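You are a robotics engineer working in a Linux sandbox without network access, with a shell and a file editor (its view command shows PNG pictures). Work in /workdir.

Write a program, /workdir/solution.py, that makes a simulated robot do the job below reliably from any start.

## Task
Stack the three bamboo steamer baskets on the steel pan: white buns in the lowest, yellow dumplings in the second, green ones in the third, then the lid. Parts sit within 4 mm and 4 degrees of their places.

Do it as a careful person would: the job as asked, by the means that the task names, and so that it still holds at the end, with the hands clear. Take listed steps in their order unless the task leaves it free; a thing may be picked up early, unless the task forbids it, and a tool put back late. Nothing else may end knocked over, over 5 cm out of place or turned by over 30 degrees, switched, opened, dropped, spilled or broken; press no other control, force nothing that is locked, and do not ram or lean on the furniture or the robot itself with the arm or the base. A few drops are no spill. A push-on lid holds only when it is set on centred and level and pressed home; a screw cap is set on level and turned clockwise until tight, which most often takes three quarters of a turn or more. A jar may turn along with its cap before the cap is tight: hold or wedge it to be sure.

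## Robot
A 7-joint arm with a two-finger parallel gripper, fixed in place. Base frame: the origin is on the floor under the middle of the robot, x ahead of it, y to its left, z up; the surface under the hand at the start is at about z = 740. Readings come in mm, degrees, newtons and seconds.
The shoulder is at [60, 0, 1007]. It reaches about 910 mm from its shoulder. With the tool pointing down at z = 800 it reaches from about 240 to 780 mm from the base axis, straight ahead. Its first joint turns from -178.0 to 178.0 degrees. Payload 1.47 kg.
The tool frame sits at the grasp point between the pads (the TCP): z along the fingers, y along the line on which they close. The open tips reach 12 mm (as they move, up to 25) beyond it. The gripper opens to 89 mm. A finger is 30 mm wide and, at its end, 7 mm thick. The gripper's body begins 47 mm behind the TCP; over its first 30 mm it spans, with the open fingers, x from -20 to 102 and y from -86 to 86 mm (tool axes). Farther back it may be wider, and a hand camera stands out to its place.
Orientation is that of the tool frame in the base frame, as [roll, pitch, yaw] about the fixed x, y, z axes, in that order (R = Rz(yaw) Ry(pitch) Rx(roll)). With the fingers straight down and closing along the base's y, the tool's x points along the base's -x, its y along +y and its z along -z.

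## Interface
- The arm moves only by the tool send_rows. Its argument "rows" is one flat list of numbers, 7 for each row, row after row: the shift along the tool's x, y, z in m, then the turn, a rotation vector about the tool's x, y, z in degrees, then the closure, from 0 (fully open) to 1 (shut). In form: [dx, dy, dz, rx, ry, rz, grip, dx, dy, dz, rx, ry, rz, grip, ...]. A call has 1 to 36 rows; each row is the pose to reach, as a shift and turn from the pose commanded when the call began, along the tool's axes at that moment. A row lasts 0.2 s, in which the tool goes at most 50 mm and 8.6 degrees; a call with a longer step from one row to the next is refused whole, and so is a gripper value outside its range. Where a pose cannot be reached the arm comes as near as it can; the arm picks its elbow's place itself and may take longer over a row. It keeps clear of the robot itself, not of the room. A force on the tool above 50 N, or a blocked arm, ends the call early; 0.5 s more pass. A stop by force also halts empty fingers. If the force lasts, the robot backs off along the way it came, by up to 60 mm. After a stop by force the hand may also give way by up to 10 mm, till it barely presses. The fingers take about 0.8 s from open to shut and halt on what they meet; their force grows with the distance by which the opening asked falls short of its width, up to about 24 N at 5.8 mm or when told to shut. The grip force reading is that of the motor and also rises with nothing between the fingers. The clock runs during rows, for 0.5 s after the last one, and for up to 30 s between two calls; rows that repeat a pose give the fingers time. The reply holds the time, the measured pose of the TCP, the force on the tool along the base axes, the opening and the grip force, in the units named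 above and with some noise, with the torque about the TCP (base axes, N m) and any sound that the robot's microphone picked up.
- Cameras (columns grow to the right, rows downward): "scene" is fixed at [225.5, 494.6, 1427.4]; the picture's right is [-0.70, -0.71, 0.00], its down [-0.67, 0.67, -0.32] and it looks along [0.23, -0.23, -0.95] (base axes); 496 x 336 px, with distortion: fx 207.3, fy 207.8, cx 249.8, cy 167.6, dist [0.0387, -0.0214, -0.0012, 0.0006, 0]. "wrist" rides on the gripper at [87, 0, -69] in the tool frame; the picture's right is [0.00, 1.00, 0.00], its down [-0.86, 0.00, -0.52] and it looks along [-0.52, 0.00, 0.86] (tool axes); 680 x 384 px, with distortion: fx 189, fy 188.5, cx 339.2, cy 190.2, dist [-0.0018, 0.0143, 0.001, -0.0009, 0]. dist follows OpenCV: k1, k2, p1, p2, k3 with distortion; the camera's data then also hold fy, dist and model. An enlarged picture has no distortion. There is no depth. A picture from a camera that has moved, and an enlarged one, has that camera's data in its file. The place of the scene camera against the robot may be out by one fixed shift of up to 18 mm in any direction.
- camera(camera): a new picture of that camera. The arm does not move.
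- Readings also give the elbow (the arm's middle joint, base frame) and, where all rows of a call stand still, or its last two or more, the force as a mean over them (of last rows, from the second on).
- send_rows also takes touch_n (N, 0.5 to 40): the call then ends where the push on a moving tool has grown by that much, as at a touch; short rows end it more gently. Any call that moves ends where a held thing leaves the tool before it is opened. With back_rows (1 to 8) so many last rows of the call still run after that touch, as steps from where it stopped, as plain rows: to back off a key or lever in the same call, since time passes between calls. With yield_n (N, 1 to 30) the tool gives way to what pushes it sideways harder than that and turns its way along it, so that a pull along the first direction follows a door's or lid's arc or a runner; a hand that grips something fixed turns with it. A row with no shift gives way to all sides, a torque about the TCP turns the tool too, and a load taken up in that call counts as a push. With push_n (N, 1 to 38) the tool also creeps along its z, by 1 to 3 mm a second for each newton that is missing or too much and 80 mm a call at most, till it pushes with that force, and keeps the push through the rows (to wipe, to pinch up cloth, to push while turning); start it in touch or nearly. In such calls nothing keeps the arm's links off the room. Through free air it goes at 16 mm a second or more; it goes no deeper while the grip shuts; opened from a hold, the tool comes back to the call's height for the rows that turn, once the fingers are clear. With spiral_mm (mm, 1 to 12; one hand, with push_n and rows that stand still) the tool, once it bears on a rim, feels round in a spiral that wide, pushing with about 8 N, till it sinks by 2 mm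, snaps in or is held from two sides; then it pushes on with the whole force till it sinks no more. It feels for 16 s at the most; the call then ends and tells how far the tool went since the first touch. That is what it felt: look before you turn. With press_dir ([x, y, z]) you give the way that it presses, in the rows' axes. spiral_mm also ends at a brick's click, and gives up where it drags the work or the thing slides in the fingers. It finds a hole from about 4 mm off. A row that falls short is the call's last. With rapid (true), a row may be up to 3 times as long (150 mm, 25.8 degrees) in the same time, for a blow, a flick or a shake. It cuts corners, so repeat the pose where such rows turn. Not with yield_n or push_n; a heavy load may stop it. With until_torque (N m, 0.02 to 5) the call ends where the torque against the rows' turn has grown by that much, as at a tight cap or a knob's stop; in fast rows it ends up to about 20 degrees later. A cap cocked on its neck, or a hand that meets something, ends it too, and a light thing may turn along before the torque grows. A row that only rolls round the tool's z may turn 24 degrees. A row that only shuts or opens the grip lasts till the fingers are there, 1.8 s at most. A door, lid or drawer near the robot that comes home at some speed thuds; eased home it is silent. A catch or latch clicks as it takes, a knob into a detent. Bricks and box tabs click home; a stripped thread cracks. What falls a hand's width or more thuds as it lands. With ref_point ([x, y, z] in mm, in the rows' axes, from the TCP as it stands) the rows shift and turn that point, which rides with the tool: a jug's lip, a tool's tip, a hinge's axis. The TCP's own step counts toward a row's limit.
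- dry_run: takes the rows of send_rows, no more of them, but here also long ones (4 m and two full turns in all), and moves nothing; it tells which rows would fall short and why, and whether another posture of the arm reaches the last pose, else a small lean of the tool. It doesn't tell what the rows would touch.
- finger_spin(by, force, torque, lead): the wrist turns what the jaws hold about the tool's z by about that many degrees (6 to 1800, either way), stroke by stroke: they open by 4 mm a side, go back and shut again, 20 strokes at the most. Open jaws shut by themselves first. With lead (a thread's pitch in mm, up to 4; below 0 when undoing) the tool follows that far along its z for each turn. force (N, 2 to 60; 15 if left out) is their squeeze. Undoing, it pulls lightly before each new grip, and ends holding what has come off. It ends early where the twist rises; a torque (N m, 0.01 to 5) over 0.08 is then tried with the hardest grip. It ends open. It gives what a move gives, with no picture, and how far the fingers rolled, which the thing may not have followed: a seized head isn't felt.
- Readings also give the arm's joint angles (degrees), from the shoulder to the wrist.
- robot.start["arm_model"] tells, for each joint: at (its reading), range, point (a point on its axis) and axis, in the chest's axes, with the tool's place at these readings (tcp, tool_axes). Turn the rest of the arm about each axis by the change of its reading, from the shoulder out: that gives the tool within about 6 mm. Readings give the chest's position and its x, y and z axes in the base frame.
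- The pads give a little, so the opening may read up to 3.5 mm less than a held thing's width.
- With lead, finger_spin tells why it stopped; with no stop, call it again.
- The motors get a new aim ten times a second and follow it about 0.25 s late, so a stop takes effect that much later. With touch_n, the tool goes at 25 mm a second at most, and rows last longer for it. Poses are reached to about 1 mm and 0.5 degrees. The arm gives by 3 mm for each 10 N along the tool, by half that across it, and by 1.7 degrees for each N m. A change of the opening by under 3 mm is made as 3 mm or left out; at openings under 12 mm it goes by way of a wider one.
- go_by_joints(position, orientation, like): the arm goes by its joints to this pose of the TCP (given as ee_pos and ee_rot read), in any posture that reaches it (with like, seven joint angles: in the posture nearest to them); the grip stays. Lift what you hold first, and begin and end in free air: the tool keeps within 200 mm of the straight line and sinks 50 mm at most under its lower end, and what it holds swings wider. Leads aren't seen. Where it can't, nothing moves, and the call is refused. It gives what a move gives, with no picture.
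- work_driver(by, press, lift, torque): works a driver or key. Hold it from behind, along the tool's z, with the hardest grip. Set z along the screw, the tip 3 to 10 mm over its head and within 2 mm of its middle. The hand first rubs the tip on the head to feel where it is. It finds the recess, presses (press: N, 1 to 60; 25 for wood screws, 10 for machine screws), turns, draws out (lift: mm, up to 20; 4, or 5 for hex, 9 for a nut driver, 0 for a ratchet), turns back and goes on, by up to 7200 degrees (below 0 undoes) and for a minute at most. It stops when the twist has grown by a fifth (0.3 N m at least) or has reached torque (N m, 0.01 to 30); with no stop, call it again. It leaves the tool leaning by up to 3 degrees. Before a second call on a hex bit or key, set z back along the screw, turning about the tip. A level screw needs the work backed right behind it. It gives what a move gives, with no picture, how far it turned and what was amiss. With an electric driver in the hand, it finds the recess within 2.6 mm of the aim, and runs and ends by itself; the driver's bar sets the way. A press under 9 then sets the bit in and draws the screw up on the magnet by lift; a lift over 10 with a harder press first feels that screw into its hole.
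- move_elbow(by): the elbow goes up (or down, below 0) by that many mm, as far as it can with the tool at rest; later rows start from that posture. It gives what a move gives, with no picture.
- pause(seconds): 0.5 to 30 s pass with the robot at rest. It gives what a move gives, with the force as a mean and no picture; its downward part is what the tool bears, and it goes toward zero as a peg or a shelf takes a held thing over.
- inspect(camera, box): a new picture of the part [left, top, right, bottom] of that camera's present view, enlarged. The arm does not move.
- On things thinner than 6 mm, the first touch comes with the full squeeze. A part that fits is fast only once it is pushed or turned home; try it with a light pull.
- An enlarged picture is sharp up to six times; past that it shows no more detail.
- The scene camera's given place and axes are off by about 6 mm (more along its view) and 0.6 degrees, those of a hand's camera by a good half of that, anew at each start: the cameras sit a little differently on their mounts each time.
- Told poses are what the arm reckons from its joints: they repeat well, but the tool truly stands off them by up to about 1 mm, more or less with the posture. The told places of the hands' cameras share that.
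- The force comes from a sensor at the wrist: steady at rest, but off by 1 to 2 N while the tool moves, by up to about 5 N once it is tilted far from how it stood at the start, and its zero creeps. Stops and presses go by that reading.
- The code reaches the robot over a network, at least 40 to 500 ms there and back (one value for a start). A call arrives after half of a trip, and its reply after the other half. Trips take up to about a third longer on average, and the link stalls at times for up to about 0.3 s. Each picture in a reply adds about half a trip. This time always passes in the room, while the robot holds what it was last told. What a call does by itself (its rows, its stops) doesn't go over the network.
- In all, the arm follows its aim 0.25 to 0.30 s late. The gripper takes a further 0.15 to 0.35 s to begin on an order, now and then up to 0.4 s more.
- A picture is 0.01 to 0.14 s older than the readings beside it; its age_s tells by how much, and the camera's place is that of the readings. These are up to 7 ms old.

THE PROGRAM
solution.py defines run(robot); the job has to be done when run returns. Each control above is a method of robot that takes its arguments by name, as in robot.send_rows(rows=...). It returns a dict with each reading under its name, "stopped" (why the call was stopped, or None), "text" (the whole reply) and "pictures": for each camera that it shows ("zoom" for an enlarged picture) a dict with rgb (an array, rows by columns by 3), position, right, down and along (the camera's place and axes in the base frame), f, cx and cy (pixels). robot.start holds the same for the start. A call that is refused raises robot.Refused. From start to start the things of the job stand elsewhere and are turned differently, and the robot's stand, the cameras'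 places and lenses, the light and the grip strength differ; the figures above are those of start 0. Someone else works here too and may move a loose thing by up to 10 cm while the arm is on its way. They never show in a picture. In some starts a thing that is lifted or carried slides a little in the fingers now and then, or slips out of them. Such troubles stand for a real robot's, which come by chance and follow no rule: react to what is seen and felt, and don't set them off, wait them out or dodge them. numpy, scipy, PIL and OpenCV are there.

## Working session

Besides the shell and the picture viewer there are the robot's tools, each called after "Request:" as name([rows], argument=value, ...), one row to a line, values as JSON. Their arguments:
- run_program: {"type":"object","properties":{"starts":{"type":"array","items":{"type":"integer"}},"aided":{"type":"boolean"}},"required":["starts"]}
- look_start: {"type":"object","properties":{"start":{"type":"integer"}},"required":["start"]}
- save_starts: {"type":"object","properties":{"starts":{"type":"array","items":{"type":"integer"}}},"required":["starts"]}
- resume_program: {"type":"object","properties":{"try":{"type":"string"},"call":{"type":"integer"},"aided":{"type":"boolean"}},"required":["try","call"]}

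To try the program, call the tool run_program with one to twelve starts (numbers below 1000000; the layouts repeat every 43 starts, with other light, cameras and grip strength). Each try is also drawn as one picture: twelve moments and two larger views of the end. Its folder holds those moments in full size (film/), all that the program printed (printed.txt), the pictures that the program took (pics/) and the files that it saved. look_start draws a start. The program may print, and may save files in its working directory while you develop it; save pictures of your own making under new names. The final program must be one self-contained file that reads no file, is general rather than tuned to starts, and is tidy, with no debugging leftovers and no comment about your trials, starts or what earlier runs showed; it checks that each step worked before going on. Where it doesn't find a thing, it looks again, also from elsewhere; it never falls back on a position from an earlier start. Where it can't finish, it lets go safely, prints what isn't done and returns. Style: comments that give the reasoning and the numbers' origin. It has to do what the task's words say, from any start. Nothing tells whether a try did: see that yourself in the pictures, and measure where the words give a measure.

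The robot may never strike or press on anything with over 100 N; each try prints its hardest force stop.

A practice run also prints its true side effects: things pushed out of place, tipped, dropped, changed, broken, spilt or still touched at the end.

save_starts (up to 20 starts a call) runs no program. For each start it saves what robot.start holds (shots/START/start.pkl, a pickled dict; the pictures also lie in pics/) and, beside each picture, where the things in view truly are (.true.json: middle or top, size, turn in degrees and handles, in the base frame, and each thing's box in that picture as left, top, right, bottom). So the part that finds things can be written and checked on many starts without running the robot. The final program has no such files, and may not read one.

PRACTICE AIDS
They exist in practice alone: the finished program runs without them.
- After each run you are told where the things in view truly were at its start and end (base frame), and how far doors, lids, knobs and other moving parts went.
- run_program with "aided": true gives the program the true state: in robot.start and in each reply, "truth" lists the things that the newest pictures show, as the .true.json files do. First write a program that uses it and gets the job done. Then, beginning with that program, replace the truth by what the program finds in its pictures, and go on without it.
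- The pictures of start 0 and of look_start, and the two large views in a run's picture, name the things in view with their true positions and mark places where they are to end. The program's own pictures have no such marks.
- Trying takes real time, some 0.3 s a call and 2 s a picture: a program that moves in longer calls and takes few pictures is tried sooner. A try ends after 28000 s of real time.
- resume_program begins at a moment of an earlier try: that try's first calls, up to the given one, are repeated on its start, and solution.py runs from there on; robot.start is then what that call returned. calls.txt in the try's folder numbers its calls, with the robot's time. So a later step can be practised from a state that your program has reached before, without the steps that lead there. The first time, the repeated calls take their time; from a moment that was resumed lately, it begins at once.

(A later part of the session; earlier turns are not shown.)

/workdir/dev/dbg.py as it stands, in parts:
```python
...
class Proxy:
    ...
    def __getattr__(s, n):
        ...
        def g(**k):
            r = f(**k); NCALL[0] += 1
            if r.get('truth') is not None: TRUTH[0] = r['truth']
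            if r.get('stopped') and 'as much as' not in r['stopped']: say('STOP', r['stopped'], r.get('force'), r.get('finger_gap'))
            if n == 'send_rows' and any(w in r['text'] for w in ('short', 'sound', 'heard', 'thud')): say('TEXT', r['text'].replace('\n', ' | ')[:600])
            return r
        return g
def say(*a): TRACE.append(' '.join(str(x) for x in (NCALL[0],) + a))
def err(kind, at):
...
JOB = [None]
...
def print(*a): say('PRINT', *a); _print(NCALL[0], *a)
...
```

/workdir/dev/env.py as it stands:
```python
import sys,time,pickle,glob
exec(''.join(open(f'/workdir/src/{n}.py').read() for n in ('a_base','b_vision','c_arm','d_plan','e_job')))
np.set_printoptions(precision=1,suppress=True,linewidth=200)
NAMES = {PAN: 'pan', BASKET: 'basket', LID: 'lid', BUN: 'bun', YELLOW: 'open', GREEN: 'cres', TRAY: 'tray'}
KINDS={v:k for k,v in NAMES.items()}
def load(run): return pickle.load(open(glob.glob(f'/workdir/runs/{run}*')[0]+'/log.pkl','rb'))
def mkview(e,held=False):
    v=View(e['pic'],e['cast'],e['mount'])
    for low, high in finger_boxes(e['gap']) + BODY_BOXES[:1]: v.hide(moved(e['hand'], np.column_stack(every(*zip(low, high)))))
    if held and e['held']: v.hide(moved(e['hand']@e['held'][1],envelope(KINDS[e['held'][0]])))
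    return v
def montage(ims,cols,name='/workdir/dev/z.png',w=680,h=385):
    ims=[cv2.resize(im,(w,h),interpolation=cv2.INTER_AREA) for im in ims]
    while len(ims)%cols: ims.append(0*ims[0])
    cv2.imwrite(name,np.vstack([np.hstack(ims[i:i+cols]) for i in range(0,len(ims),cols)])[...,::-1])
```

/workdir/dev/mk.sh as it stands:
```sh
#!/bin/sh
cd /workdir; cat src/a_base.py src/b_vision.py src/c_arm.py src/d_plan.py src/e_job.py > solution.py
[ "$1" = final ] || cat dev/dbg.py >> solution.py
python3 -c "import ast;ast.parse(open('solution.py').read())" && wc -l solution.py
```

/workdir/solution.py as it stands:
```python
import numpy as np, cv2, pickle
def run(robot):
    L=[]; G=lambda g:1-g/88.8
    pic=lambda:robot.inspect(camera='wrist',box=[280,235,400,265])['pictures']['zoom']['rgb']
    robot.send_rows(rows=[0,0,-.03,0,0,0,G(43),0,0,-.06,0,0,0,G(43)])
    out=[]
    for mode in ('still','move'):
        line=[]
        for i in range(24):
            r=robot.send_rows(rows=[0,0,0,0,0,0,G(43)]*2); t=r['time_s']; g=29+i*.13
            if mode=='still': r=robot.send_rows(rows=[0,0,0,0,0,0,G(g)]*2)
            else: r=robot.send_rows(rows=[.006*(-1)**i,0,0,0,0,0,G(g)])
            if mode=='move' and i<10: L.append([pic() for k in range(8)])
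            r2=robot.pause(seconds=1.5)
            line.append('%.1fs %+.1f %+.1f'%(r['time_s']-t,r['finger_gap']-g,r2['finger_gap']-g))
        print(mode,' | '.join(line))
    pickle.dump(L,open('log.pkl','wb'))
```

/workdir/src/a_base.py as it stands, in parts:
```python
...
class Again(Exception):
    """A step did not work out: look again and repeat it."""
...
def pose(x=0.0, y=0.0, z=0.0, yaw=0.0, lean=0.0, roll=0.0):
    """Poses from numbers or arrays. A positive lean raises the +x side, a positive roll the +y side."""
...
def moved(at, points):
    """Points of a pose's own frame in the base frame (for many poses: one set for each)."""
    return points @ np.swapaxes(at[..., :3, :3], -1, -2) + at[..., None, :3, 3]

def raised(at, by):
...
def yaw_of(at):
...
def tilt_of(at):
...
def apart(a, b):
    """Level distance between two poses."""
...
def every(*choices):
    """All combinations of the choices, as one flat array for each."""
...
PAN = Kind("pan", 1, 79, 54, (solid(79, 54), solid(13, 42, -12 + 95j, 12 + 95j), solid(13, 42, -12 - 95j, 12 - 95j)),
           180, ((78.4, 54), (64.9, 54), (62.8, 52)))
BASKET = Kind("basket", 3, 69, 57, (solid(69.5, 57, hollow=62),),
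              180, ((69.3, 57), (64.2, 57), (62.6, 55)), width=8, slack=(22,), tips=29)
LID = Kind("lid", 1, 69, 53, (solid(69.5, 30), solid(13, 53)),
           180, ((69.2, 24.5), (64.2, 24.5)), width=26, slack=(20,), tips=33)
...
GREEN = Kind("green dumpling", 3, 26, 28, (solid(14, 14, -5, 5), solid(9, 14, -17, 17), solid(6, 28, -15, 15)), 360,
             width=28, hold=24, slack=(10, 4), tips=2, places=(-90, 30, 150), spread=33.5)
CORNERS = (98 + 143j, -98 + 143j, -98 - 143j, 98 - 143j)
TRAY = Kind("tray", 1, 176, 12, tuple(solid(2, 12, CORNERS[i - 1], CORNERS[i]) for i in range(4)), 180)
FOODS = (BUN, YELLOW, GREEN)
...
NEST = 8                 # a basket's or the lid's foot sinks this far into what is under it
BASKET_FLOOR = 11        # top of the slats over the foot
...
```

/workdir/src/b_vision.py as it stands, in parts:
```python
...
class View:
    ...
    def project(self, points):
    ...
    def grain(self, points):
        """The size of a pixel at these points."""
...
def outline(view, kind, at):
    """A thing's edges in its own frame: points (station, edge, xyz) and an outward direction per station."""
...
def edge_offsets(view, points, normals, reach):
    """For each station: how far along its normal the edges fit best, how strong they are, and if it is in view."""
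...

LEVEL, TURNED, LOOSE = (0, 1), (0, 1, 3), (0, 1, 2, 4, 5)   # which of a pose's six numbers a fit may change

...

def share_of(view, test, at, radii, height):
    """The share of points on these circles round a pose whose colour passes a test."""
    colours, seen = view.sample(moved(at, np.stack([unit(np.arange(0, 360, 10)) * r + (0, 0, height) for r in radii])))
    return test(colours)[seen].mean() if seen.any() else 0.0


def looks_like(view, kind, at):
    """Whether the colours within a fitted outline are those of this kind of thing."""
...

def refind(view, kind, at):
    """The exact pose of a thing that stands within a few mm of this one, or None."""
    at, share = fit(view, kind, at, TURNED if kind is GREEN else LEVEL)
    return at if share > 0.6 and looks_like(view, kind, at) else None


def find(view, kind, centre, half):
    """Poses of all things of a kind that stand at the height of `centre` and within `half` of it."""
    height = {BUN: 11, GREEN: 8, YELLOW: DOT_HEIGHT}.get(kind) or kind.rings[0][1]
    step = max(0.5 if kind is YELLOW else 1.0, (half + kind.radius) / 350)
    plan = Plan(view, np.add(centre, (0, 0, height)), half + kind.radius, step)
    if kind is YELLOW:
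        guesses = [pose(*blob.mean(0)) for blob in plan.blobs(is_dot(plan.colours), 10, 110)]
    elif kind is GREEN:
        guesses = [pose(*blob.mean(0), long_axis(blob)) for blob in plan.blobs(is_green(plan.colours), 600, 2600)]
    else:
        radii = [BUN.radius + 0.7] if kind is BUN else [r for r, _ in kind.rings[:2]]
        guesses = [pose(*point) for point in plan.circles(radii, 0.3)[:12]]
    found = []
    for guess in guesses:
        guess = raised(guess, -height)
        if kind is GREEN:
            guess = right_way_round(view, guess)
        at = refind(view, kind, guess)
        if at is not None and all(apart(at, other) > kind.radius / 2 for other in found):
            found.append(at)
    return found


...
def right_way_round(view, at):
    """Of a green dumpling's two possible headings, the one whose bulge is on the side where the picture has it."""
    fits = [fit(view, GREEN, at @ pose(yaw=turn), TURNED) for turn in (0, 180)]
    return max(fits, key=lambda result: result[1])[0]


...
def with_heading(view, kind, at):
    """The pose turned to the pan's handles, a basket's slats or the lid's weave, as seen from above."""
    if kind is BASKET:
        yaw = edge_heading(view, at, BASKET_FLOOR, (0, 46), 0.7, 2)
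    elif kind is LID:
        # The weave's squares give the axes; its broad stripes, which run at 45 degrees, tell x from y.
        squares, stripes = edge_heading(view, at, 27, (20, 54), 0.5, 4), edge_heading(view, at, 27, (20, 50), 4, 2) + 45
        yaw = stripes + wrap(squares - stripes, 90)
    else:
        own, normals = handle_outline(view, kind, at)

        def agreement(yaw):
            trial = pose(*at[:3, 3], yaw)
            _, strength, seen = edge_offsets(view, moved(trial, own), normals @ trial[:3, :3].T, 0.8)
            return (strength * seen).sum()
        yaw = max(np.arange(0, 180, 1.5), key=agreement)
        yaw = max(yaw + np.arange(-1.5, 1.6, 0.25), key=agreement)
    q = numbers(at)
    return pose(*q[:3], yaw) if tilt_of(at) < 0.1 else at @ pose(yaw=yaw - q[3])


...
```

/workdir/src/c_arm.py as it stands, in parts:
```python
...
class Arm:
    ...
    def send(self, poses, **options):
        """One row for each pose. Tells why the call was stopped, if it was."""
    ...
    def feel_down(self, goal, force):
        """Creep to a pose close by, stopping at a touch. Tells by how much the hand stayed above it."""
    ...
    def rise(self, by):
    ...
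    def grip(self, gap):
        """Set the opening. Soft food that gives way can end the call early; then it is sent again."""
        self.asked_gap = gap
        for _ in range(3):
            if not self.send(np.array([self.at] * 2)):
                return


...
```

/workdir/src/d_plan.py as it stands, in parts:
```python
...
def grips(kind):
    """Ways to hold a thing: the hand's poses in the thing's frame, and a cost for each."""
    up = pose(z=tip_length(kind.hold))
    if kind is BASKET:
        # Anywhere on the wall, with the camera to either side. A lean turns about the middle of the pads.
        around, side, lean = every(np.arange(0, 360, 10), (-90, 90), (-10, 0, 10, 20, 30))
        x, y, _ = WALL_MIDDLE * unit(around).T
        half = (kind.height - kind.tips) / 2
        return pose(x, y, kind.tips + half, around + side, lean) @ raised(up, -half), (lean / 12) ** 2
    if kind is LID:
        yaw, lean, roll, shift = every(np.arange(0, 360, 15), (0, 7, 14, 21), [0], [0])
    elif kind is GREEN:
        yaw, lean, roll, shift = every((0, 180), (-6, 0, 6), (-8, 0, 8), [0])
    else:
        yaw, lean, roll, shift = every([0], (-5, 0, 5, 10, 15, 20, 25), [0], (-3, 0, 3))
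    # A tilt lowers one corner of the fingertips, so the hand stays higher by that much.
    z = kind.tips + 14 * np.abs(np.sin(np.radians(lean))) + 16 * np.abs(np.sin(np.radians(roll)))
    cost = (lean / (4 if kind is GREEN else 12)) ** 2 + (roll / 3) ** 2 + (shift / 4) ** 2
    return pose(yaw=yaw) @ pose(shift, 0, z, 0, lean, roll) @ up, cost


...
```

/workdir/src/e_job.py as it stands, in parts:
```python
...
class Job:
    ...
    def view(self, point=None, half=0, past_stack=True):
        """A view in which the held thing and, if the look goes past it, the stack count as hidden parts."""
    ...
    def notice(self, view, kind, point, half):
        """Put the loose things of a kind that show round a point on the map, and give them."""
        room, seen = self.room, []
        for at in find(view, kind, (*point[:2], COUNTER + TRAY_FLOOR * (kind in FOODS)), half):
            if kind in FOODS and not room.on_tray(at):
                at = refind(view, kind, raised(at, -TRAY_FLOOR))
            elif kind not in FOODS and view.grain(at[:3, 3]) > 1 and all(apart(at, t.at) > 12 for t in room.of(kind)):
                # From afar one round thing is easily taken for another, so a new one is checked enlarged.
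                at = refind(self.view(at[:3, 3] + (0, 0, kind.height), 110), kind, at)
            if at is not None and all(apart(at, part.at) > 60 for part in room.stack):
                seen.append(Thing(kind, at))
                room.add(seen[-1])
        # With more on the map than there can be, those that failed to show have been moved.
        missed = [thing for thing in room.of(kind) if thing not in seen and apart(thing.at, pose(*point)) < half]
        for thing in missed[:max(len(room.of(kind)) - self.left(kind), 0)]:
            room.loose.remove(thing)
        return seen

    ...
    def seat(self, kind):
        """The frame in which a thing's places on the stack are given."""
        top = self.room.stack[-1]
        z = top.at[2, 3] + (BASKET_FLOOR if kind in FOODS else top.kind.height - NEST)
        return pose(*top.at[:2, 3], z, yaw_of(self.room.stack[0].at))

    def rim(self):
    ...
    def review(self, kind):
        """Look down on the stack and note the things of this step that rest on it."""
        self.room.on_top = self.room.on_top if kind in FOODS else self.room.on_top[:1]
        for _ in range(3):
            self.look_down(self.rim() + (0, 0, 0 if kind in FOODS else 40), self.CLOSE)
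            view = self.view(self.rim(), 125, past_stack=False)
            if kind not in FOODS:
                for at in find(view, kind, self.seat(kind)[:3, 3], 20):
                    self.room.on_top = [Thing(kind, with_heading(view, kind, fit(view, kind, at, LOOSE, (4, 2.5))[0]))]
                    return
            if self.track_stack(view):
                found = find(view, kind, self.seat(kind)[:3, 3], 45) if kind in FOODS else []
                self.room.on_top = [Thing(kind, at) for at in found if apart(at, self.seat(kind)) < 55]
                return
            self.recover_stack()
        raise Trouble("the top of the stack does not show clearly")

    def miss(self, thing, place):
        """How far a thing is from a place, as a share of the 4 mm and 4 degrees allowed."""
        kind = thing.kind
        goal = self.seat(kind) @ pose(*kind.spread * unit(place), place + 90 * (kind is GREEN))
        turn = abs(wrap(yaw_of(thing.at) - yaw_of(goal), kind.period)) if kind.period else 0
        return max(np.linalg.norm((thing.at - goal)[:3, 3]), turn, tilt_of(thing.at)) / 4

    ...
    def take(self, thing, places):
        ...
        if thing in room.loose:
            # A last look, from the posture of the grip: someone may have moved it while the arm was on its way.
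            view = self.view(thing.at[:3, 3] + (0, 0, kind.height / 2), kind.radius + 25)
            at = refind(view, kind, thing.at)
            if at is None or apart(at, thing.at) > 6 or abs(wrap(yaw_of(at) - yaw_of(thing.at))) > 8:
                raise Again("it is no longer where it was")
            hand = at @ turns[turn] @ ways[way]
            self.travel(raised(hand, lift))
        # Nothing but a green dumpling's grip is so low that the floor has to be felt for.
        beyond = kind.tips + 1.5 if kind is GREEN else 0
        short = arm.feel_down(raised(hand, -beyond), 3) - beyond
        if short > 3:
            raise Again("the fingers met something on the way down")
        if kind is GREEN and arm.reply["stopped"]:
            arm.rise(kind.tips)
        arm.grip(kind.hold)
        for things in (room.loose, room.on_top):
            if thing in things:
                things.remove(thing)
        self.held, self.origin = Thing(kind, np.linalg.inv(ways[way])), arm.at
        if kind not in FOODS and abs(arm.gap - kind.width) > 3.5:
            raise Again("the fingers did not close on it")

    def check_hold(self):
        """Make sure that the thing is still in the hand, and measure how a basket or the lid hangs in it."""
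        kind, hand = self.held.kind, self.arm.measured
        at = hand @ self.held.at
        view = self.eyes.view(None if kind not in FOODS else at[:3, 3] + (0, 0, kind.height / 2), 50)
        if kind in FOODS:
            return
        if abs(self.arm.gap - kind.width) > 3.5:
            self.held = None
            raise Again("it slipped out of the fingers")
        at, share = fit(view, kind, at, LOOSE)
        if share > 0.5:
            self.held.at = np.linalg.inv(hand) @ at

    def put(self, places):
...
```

View /workdir/dev/z.png

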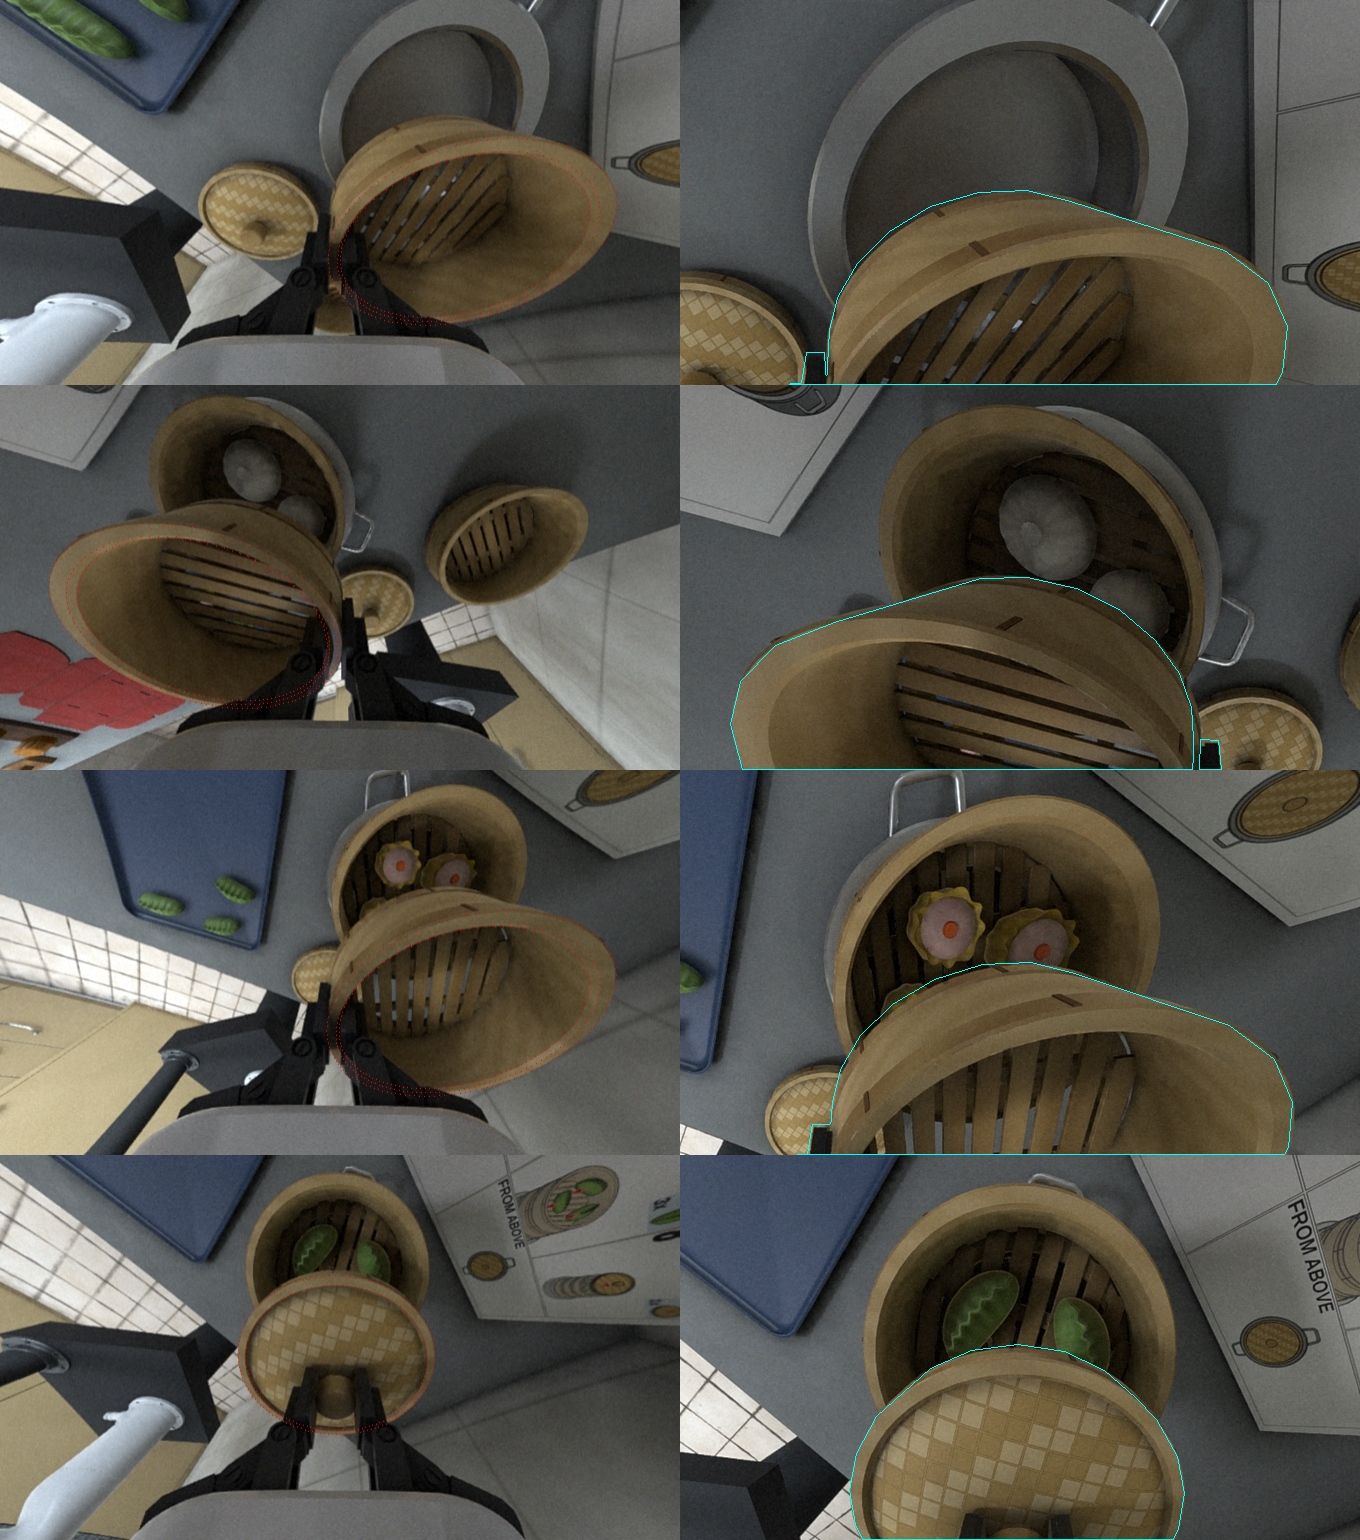

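```bash
cd /workdir; python3 - <<'E'
exec(open('/workdir/dev/env.py').read())
L=load('014'); ims=[]
for i,e in enumerate(L):
    if 'check_hold' in e['who'] and e['held'][0] not in('basket','lid'):
        k=KINDS[e['held'][0]]; v=mkview(e); at=e['hand']@e['held'][1]
        im=e['pic']['rgb'].copy()
        for p in v.project(moved(at,outline(v,k,at)[0].reshape(-1,3))): cv2.circle(im,tuple(p.round().astype(int).tolist()),1,(255,0,0),-1)
        c,_=cv2.findContours((v.clear<.5).astype(np.uint8),cv2.RETR_LIST,cv2.CHAIN_APPROX_SIMPLE); cv2.drawContours(im,c,-1,(0,255,255),1)
        ims.append(im[:,150:530])
montage(ims,4,w=340,h=345)
E
```

```text
(no output)
```

View /workdir/dev/z.png

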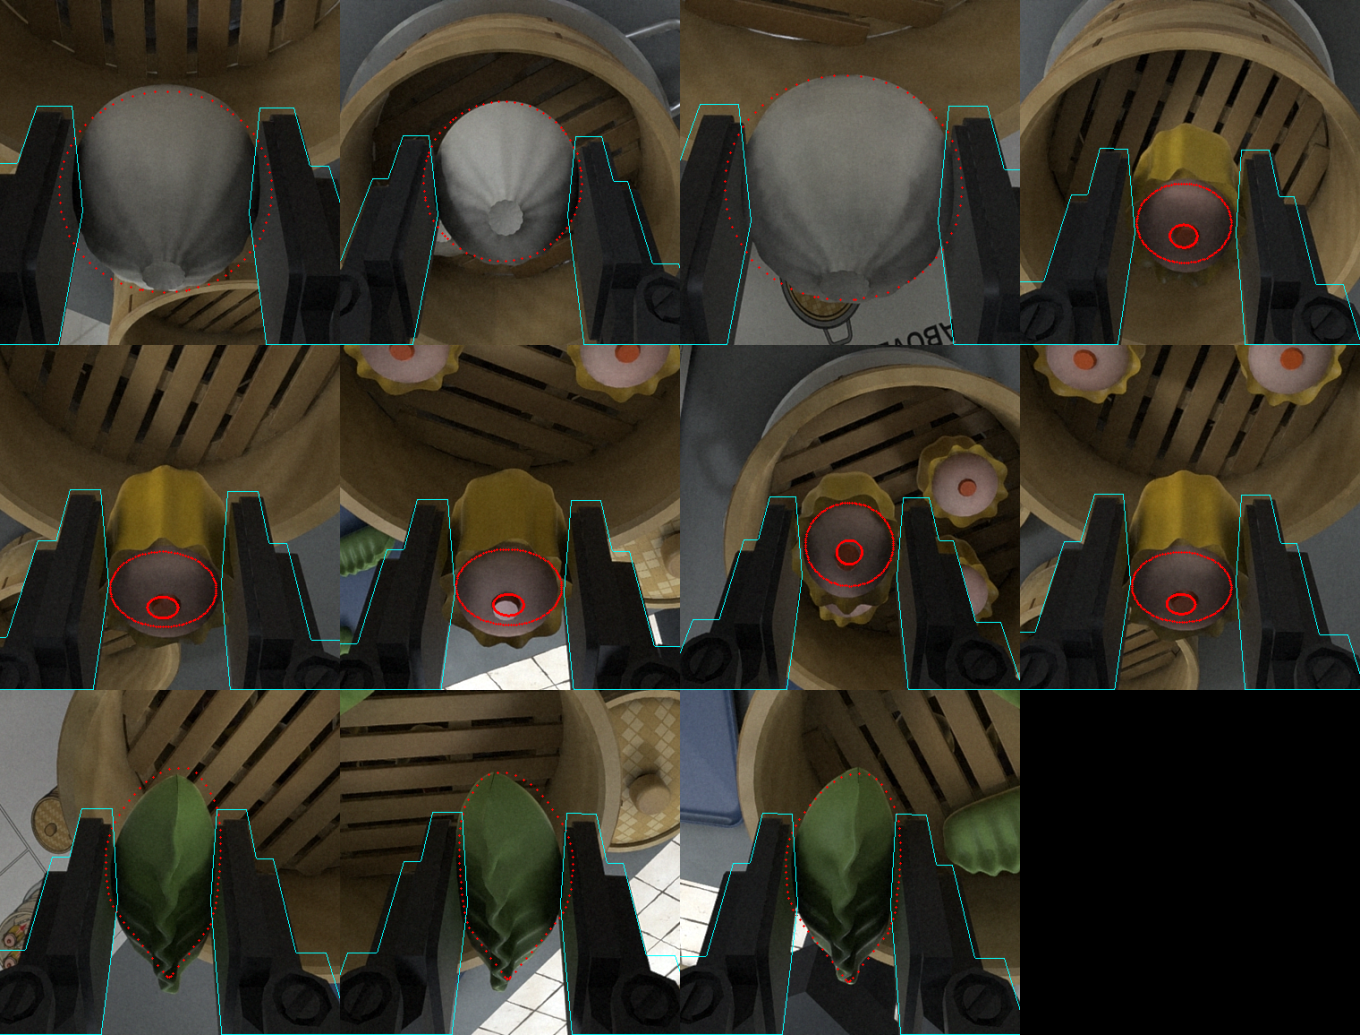

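```bash
cd /workdir; python3 - <<'E'
def sub(path,*pairs):
    s=open(path).read()
    for a,b in pairs:
        assert s.count(a)==1,(path,a,s.count(a))
        s=s.replace(a,b)
    open(path,'w').write(s)
s=open('src/b_vision.py').read()
a=s.index('LEVEL, TURNED, LOOSE'); b=s.index('def share_of')
s=s[:a]+'''# Which of a pose's six numbers a fit may change.
LEVEL, TURNED, RAISED, BETWEEN_PADS = (0, 1), (0, 1, 3), (0, 1, 2), (0, 2, 4)


def fit(view, kind, at, free=LEVEL, reaches=(7, 4, 2.5), frame=None):
    """Move a pose until the thing's edges lie on the picture's; along the axes of `frame`, or else level ones."""
    frame = pose(*at[:3, 3]) if frame is None else frame
    within, change = np.linalg.inv(frame) @ at, np.zeros(6)
    for reach in reaches:
        own, normals = outline(view, kind, at)
        points, normals = moved(at, own), normals @ at[:3, :3].T
        offsets, _, seen = edge_offsets(view, points, normals, reach)
        if seen.mean() < 0.2:
            break
        own, points, normals, offsets = own[seen, 0], points[seen, 0], normals[seen], offsets[seen]
        found = view.project(points + normals * offsets[:, None])
        # Misses are taken across the edge in the picture, and scaled to mm at the thing.
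        along = view.project(points + np.cross(normals, at[:3, 2]) * bool(kind.rings)) - view.project(points)
        out = view.project(points + normals) - view.project(points)
        out -= along * ((out * along).sum(1) / ((along ** 2).sum(1) + 1e-9))[:, None]
        out *= (view.grain(points) / np.linalg.norm(out, axis=1))[:, None]

        def misses(x):
            # The last unknown grows the outline: blur makes a bright thing look a little larger.
            change[list(free)] = x[:-1]
            shown = view.project(moved(frame @ pose(*change) @ within, own))
            return np.r_[((shown - found) * out).sum(1) + x[-1], 0.01 * x[:-1], x[-1] * (1 if free is LEVEL else 10)]
        misses(least_squares(misses, np.r_[change[list(free)], 0], loss="cauchy", f_scale=reach / 6, x_scale=1.0,
                             xtol=1e-3, ftol=1e-4).x)
        at = frame @ pose(*change) @ within
    return at


def agreement(view, kind, at):
    """The share of a thing's outline along which the clearest edge for some way round lies on it."""
    own, normals = outline(view, kind, at)
    close = 0.8 + 0.6 * view.grain(at[:3, 3])
    offsets, _, seen = edge_offsets(view, moved(at, own), normals @ at[:3, :3].T, 4 * close)
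    if seen.mean() < 0.2:
        return 0.0
    return np.mean(np.abs(offsets[seen] - np.clip(np.median(offsets[seen]), -close / 2, close / 2)) < close)


'''+s[b:]
open('src/b_vision.py','w').write(s)
sub('src/b_vision.py',
('''    at, share = fit(view, kind, at, TURNED if kind is GREEN else LEVEL)
    return at if share > 0.6 and looks_like(view, kind, at) else None''',
'''    at = fit(view, kind, at, TURNED if kind is GREEN else LEVEL)
    return at if agreement(view, kind, at) > 0.6 and looks_like(view, kind, at) else None'''),
('''    fits = [fit(view, GREEN, at @ pose(yaw=turn), TURNED) for turn in (0, 180)]
    return max(fits, key=lambda result: result[1])[0]''',
'''    def miss(trial):
        own, normals = outline(view, GREEN, trial)
        offsets, _, seen = edge_offsets(view, moved(trial, own), normals @ trial[:3, :3].T, 2.5)
        return np.minimum(np.abs(offsets - np.median(offsets)), 1.5)[seen].sum() / max(seen.sum(), 1)
    return min((fit(view, GREEN, at @ pose(yaw=turn), TURNED) for turn in (0, 180)), key=miss)'''),
('def agreement(yaw):','def strength_at(yaw):'),
("key=agreement)\n        yaw = max(yaw + np.arange(-1.5, 1.6, 0.25), key=agreement)","key=strength_at)\n        yaw = max(yaw + np.arange(-1.5, 1.6, 0.25), key=strength_at)"))
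sub('src/a_base.py',('hold=39','hold=40.5'),('hold=28','hold=30.6'),('hold=24,','hold=24.5,'),('tips=2,','tips=2.3,'))
sub('src/d_plan.py',('every((0, 180), (-6, 0, 6), (-8, 0, 8), [0])','every((0, 180), (-6, 0, 6), (-8, 0, 8), (-3, 0, 3))'))
sub('src/c_arm.py',('''        """Set the opening. Soft food that gives way can end the call early; then it is sent again."""
        self.asked_gap = gap
        for _ in range(3):
            if not self.send(np.array([self.at] * 2)):
                return
''','''        """Set the opening. On soft food the fingers can hunt for a second or two: wait until they have settled."""
        self.asked_gap = gap
        for _ in range(4):
            if not self.send(np.array([self.at] * 2)) and (gap == 0 or abs(self.gap - gap) < 1.5):
                return
'''))
sub('src/e_job.py',
('fit(view, kind, at, LOOSE, (4, 2.5))[0]','fit(view, kind, at, RAISED, (4, 2.5))'),
('turn, tilt_of(thing.at)) / 4','turn) / 4'),
('''        # Nothing but a green dumpling's grip is so low that the floor has to be felt for.
        beyond = kind.tips + 1.5 if kind is GREEN else 0
        short = arm.feel_down(raised(hand, -beyond), 3) - beyond
        if short > 3:
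            raise Again("the fingers met something on the way down")
        if kind is GREEN and arm.reply["stopped"]:
            arm.rise(kind.tips)
''','''        if arm.feel_down(hand, 2.5) > 2.5:
            raise Again("the fingers met something on the way down")
'''),
('''        view = self.eyes.view(None if kind not in FOODS else at[:3, 3] + (0, 0, kind.height / 2), 50)
        if kind in FOODS:
            return
        if abs(self.arm.gap - kind.width) > 3.5:
            self.held = None
            raise Again("it slipped out of the fingers")
        at, share = fit(view, kind, at, LOOSE)
        if share > 0.5:
            self.held.at = np.linalg.inv(hand) @ at
''','''        view = self.eyes.view(None if kind not in FOODS else at[:3, 3] + (0, 0, kind.height / 2), 50)
        if not (looks_like(view, kind, at) if kind in FOODS else abs(self.arm.gap - kind.width) < 3.5):
            self.held = None
            raise Again("it is not in the fingers")
        if kind not in FOODS:
            slid = fit(view, kind, at, BETWEEN_PADS, frame=hand)
            if agreement(view, kind, slid) > 0.5 and (np.linalg.norm((slid - at)[:3, 3]) > 2.5 or tilt_of(np.linalg.inv(at) @ slid) > 2):
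                self.held.at = np.linalg.inv(hand) @ slid
'''),
('''        top = self.room.stack[-1]
        z = top.at[2, 3] + (BASKET_FLOOR if kind in FOODS else top.kind.height - NEST)
        return pose(*top.at[:2, 3], z, yaw_of(self.room.stack[0].at))
''','''        pan, top = self.room.stack[0], self.room.stack[-1]
        if kind in FOODS:
            return pose(*top.at[:3, 3] + (0, 0, BASKET_FLOOR), yaw_of(pan.at))
        # Up to 1 mm of the play in each joint is used to keep the stack on the pan's axis.
        xy = top.at[:2, 3] + (pan.at - top.at)[:2, 3] / max(apart(pan.at, top.at), 1)
        return pose(*xy, top.at[2, 3] + top.kind.height - NEST, yaw_of(pan.at))
'''))
E
cat > dev/t4.py <<'E'
# agreement statistics on logged pictures, true vs false candidates
exec(open('/workdir/dev/env.py').read())
from collections import defaultdict
S=defaultdict(list)
_refind=refind
for run in sys.argv[1:]:
  L=load(run)
  for e in L:
    w=e['who']; v=mkview(e,True)
    if not e['truth'] or 'calibrate' in w or 'check_hold' in w: continue
    ctx=[x for x in w if x in('scan','notice','notice_food','fetch','review','take','put')][-1]
    def refind(view,kind,at):
        at=fit(view,kind,at,TURNED if kind is GREEN else LEVEL); c=at[:3,3]+(0,0,kind.height/2)
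        T=[t for t in e['truth'] if NAMES[kind] in t['name']]
        d=min([np.linalg.norm(c-t['centre']) for t in T]+[999])
        if looks_like(view,kind,at) or d<5: S[NAMES[kind],ctx,'T' if d<8 else 'F'].append(agreement(view,kind,at)*(1 if looks_like(view,kind,at) else -1))
        return None
    if ctx=='scan':
        for k in (PAN,LID,BASKET): find(v,k,(*e['hand'][:2,3],740),450)
    elif ctx=='notice_food':
        for k in FOODS: find(v,k,(*e['args'][0][:2],744),190)
    else:
        for t in e['truth']:
            for n,k in KINDS.items():
                if n in t['name'] and k is not TRAY and np.linalg.norm(np.array(t['centre'])-e['args'][0])<(60 if ctx=='review' else 30) and t['centre'][2]>e['args'][0][2]-40 and t['tilt']<3:
                    refind(v,k,pose(t['centre'][0]+1,t['centre'][1]-1,t['foot_top_z'][0],t['yaw']))
        if ctx=='notice' and not any(np.linalg.norm(np.array(t['centre'])-e['args'][0])<50 for t in e['truth']): refind(v,PAN,pose(*e['args'][0][:2],740))
for k in sorted(S): x=np.sort(S[k]); print(k,len(x),(100*(x[:8] if k[2]=='T' else x[-8:])).astype(int))
E
python3 dev/t4.py 014; cat > dev/t3.py <<'E'
exec(open('/workdir/dev/env.py').read())
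def tr(e,k,at):
    c=moved(at,np.array([[0,0,k.height/2]]))[0]; t=min((t for t in e['truth'] if NAMES[k] in t['name']),key=lambda t:np.linalg.norm(c-t['centre'])); return c-t['centre']
for run in sys.argv[1:]:
  for i,e in enumerate(load(run)):
    if 'check_hold' in e['who']:
        k=KINDS[e['held'][0]]; v=mkview(e); at=e['hand']@e['held'][1]
        if k in FOODS: print(NAMES[k],looks_like(v,k,at),end=' '); continue
        a2=fit(v,k,at,BETWEEN_PADS,frame=e['hand'])
        print('\n',e['call'],'prior',tr(e,k,at),'pads',tr(e,k,a2),'%.2f tilt %.1f'%(agreement(v,k,a2),tilt_of(a2)))
E
python3 dev/t3.py 014
```

```text
('basket', 'fetch', 'T') 3 [ 99 100 100]
('basket', 'notice', 'T') 4 [91 91 94 95]
('basket', 'put', 'T') 14 [85 87 93 93 93 93 94 94]
('basket', 'review', 'T') 23 [-25  65  65  97  97  97  97  98]
('basket', 'scan', 'T') 3 [83 93 94]
('basket', 'take', 'T') 3 [92 94 96]
('bun', 'notice_food', 'F') 27 [55 55 56 56 58 58 59 59]
('bun', 'notice_food', 'T') 9 [100 100 100 100 100 100 100 100]
('bun', 'review', 'T') 12 [-37 -36 -33  98  98  98 100 100]
('bun', 'take', 'T') 3 [ 98 100 100]
('cres', 'notice_food', 'T') 30 [100 100 100 100 100 100 100 100]
('cres', 'review', 'T') 11 [-62 -54  75  81  83  84  91  94]
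('cres', 'take', 'T') 3 [100 100 100]
('lid', 'fetch', 'T') 1 [100]
('lid', 'notice', 'T') 1 [45]
('lid', 'review', 'T') 1 [96]
('lid', 'scan', 'F') 3 [52 59 67]
('lid', 'scan', 'T') 1 [94]
('lid', 'take', 'T') 1 [100]
('open', 'notice_food', 'T') 26 [100 100 100 100 100 100 100 100]
('open', 'review', 'T') 22 [-71 -59 -55 -44 100 100 100 100]
('open', 'take', 'T') 4 [74 79 80 89]
('pan', 'fetch', 'T') 1 [98]
('pan', 'notice', 'F') 2 [39 48]
('pan', 'notice', 'T') 1 [96]
('pan', 'put', 'T') 1 [93]
('pan', 'review', 'T') 2 [-72 100]
('pan', 'scan', 'F') 2 [25 57]
('pan', 'scan', 'T') 2 [100 100]

 38 prior [-0.  -1.   0.7] pads [-0.1 -0.5  0.1] 0.94 tilt 0.4
bun True bun True bun True 
 110 prior [-0.3 -0.2  0.9] pads [-0.1 -0.1  0.3] 0.94 tilt 0.3
open True open True open True open True open True 
 208 prior [-0.3 -0.4  0.1] pads [-0.4 -0.5 -0.1] 0.97 tilt 0.4
cres True cres True cres True 
 279 prior [0.1 0.1 0.1] pads [ 0.2 -0.1 -0.5] 0.82 tilt 0.4
```

```bash
cd /workdir; cat > dev/sub.py <<'E'
def sub(path,*pairs):
    s=open(path).read()
    for a,b in pairs:
        assert s.count(a)==1,(path,a,s.count(a))
        s=s.replace(a,b)
    open(path,'w').write(s)
E
python3 - <<'E'
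exec(open('dev/sub.py').read())
sub('src/b_vision.py',
('def refind(view, kind, at):','def refind(view, kind, at, least=0.55):'),
('agreement(view, kind, at) > 0.6 and','agreement(view, kind, at) > least and'),
('at = refind(view, kind, guess)','at = refind(view, kind, guess, 0.72)'))
sub('src/e_job.py',('110), kind, at)','110), kind, at, 0.72)'))
sub('dev/dbg.py',("            if r.get('truth') is not None: TRUTH[0] = r['truth']\n","""            if r.get('truth') is not None: TRUTH[0] = r['truth']; watch(r['truth'])
"""),
("def say(*a)","""SEEN = []
def watch(T):
    j = JOB[0]
    for t in T:
        if not any(n in t['name'] for n in NAMES.values()): continue
        c = np.array(t['centre'])
        if j and j.held and NAMES[j.held.kind] in t['name'] and np.linalg.norm(c - moved(j.arm.measured @ j.held.at, np.array([[0, 0, j.held.kind.height / 2]]))[0]) < 40: continue
        if j and j.held and NAMES[j.held.kind] in t['name'] and c[2] > 775 and np.linalg.norm(c[:2] - j.room.stack[0].at[:2, 3]) > 200: continue
        if any(u['name'] == t['name'] and np.linalg.norm(c - u['centre']) < 4 and abs(u['tilt'] - t['tilt']) < 5 for u in SEEN): continue
        SEEN.append(t)
        if NCALL[0] > 3 and not (j.held and NAMES[j.held.kind] in t['name']) and (not j.room.stack or t['tilt'] > 2 or np.linalg.norm(c[:2] - j.room.stack[0].at[:2, 3]) > 45 or 'pan' in t['name']): say('NEW', t['name'], t['centre'], 'yaw', t['yaw'], 'tilt', t['tilt'])
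def say(*a)"""))
E
dev/mk.sh
```

```text
1304 solution.py
```

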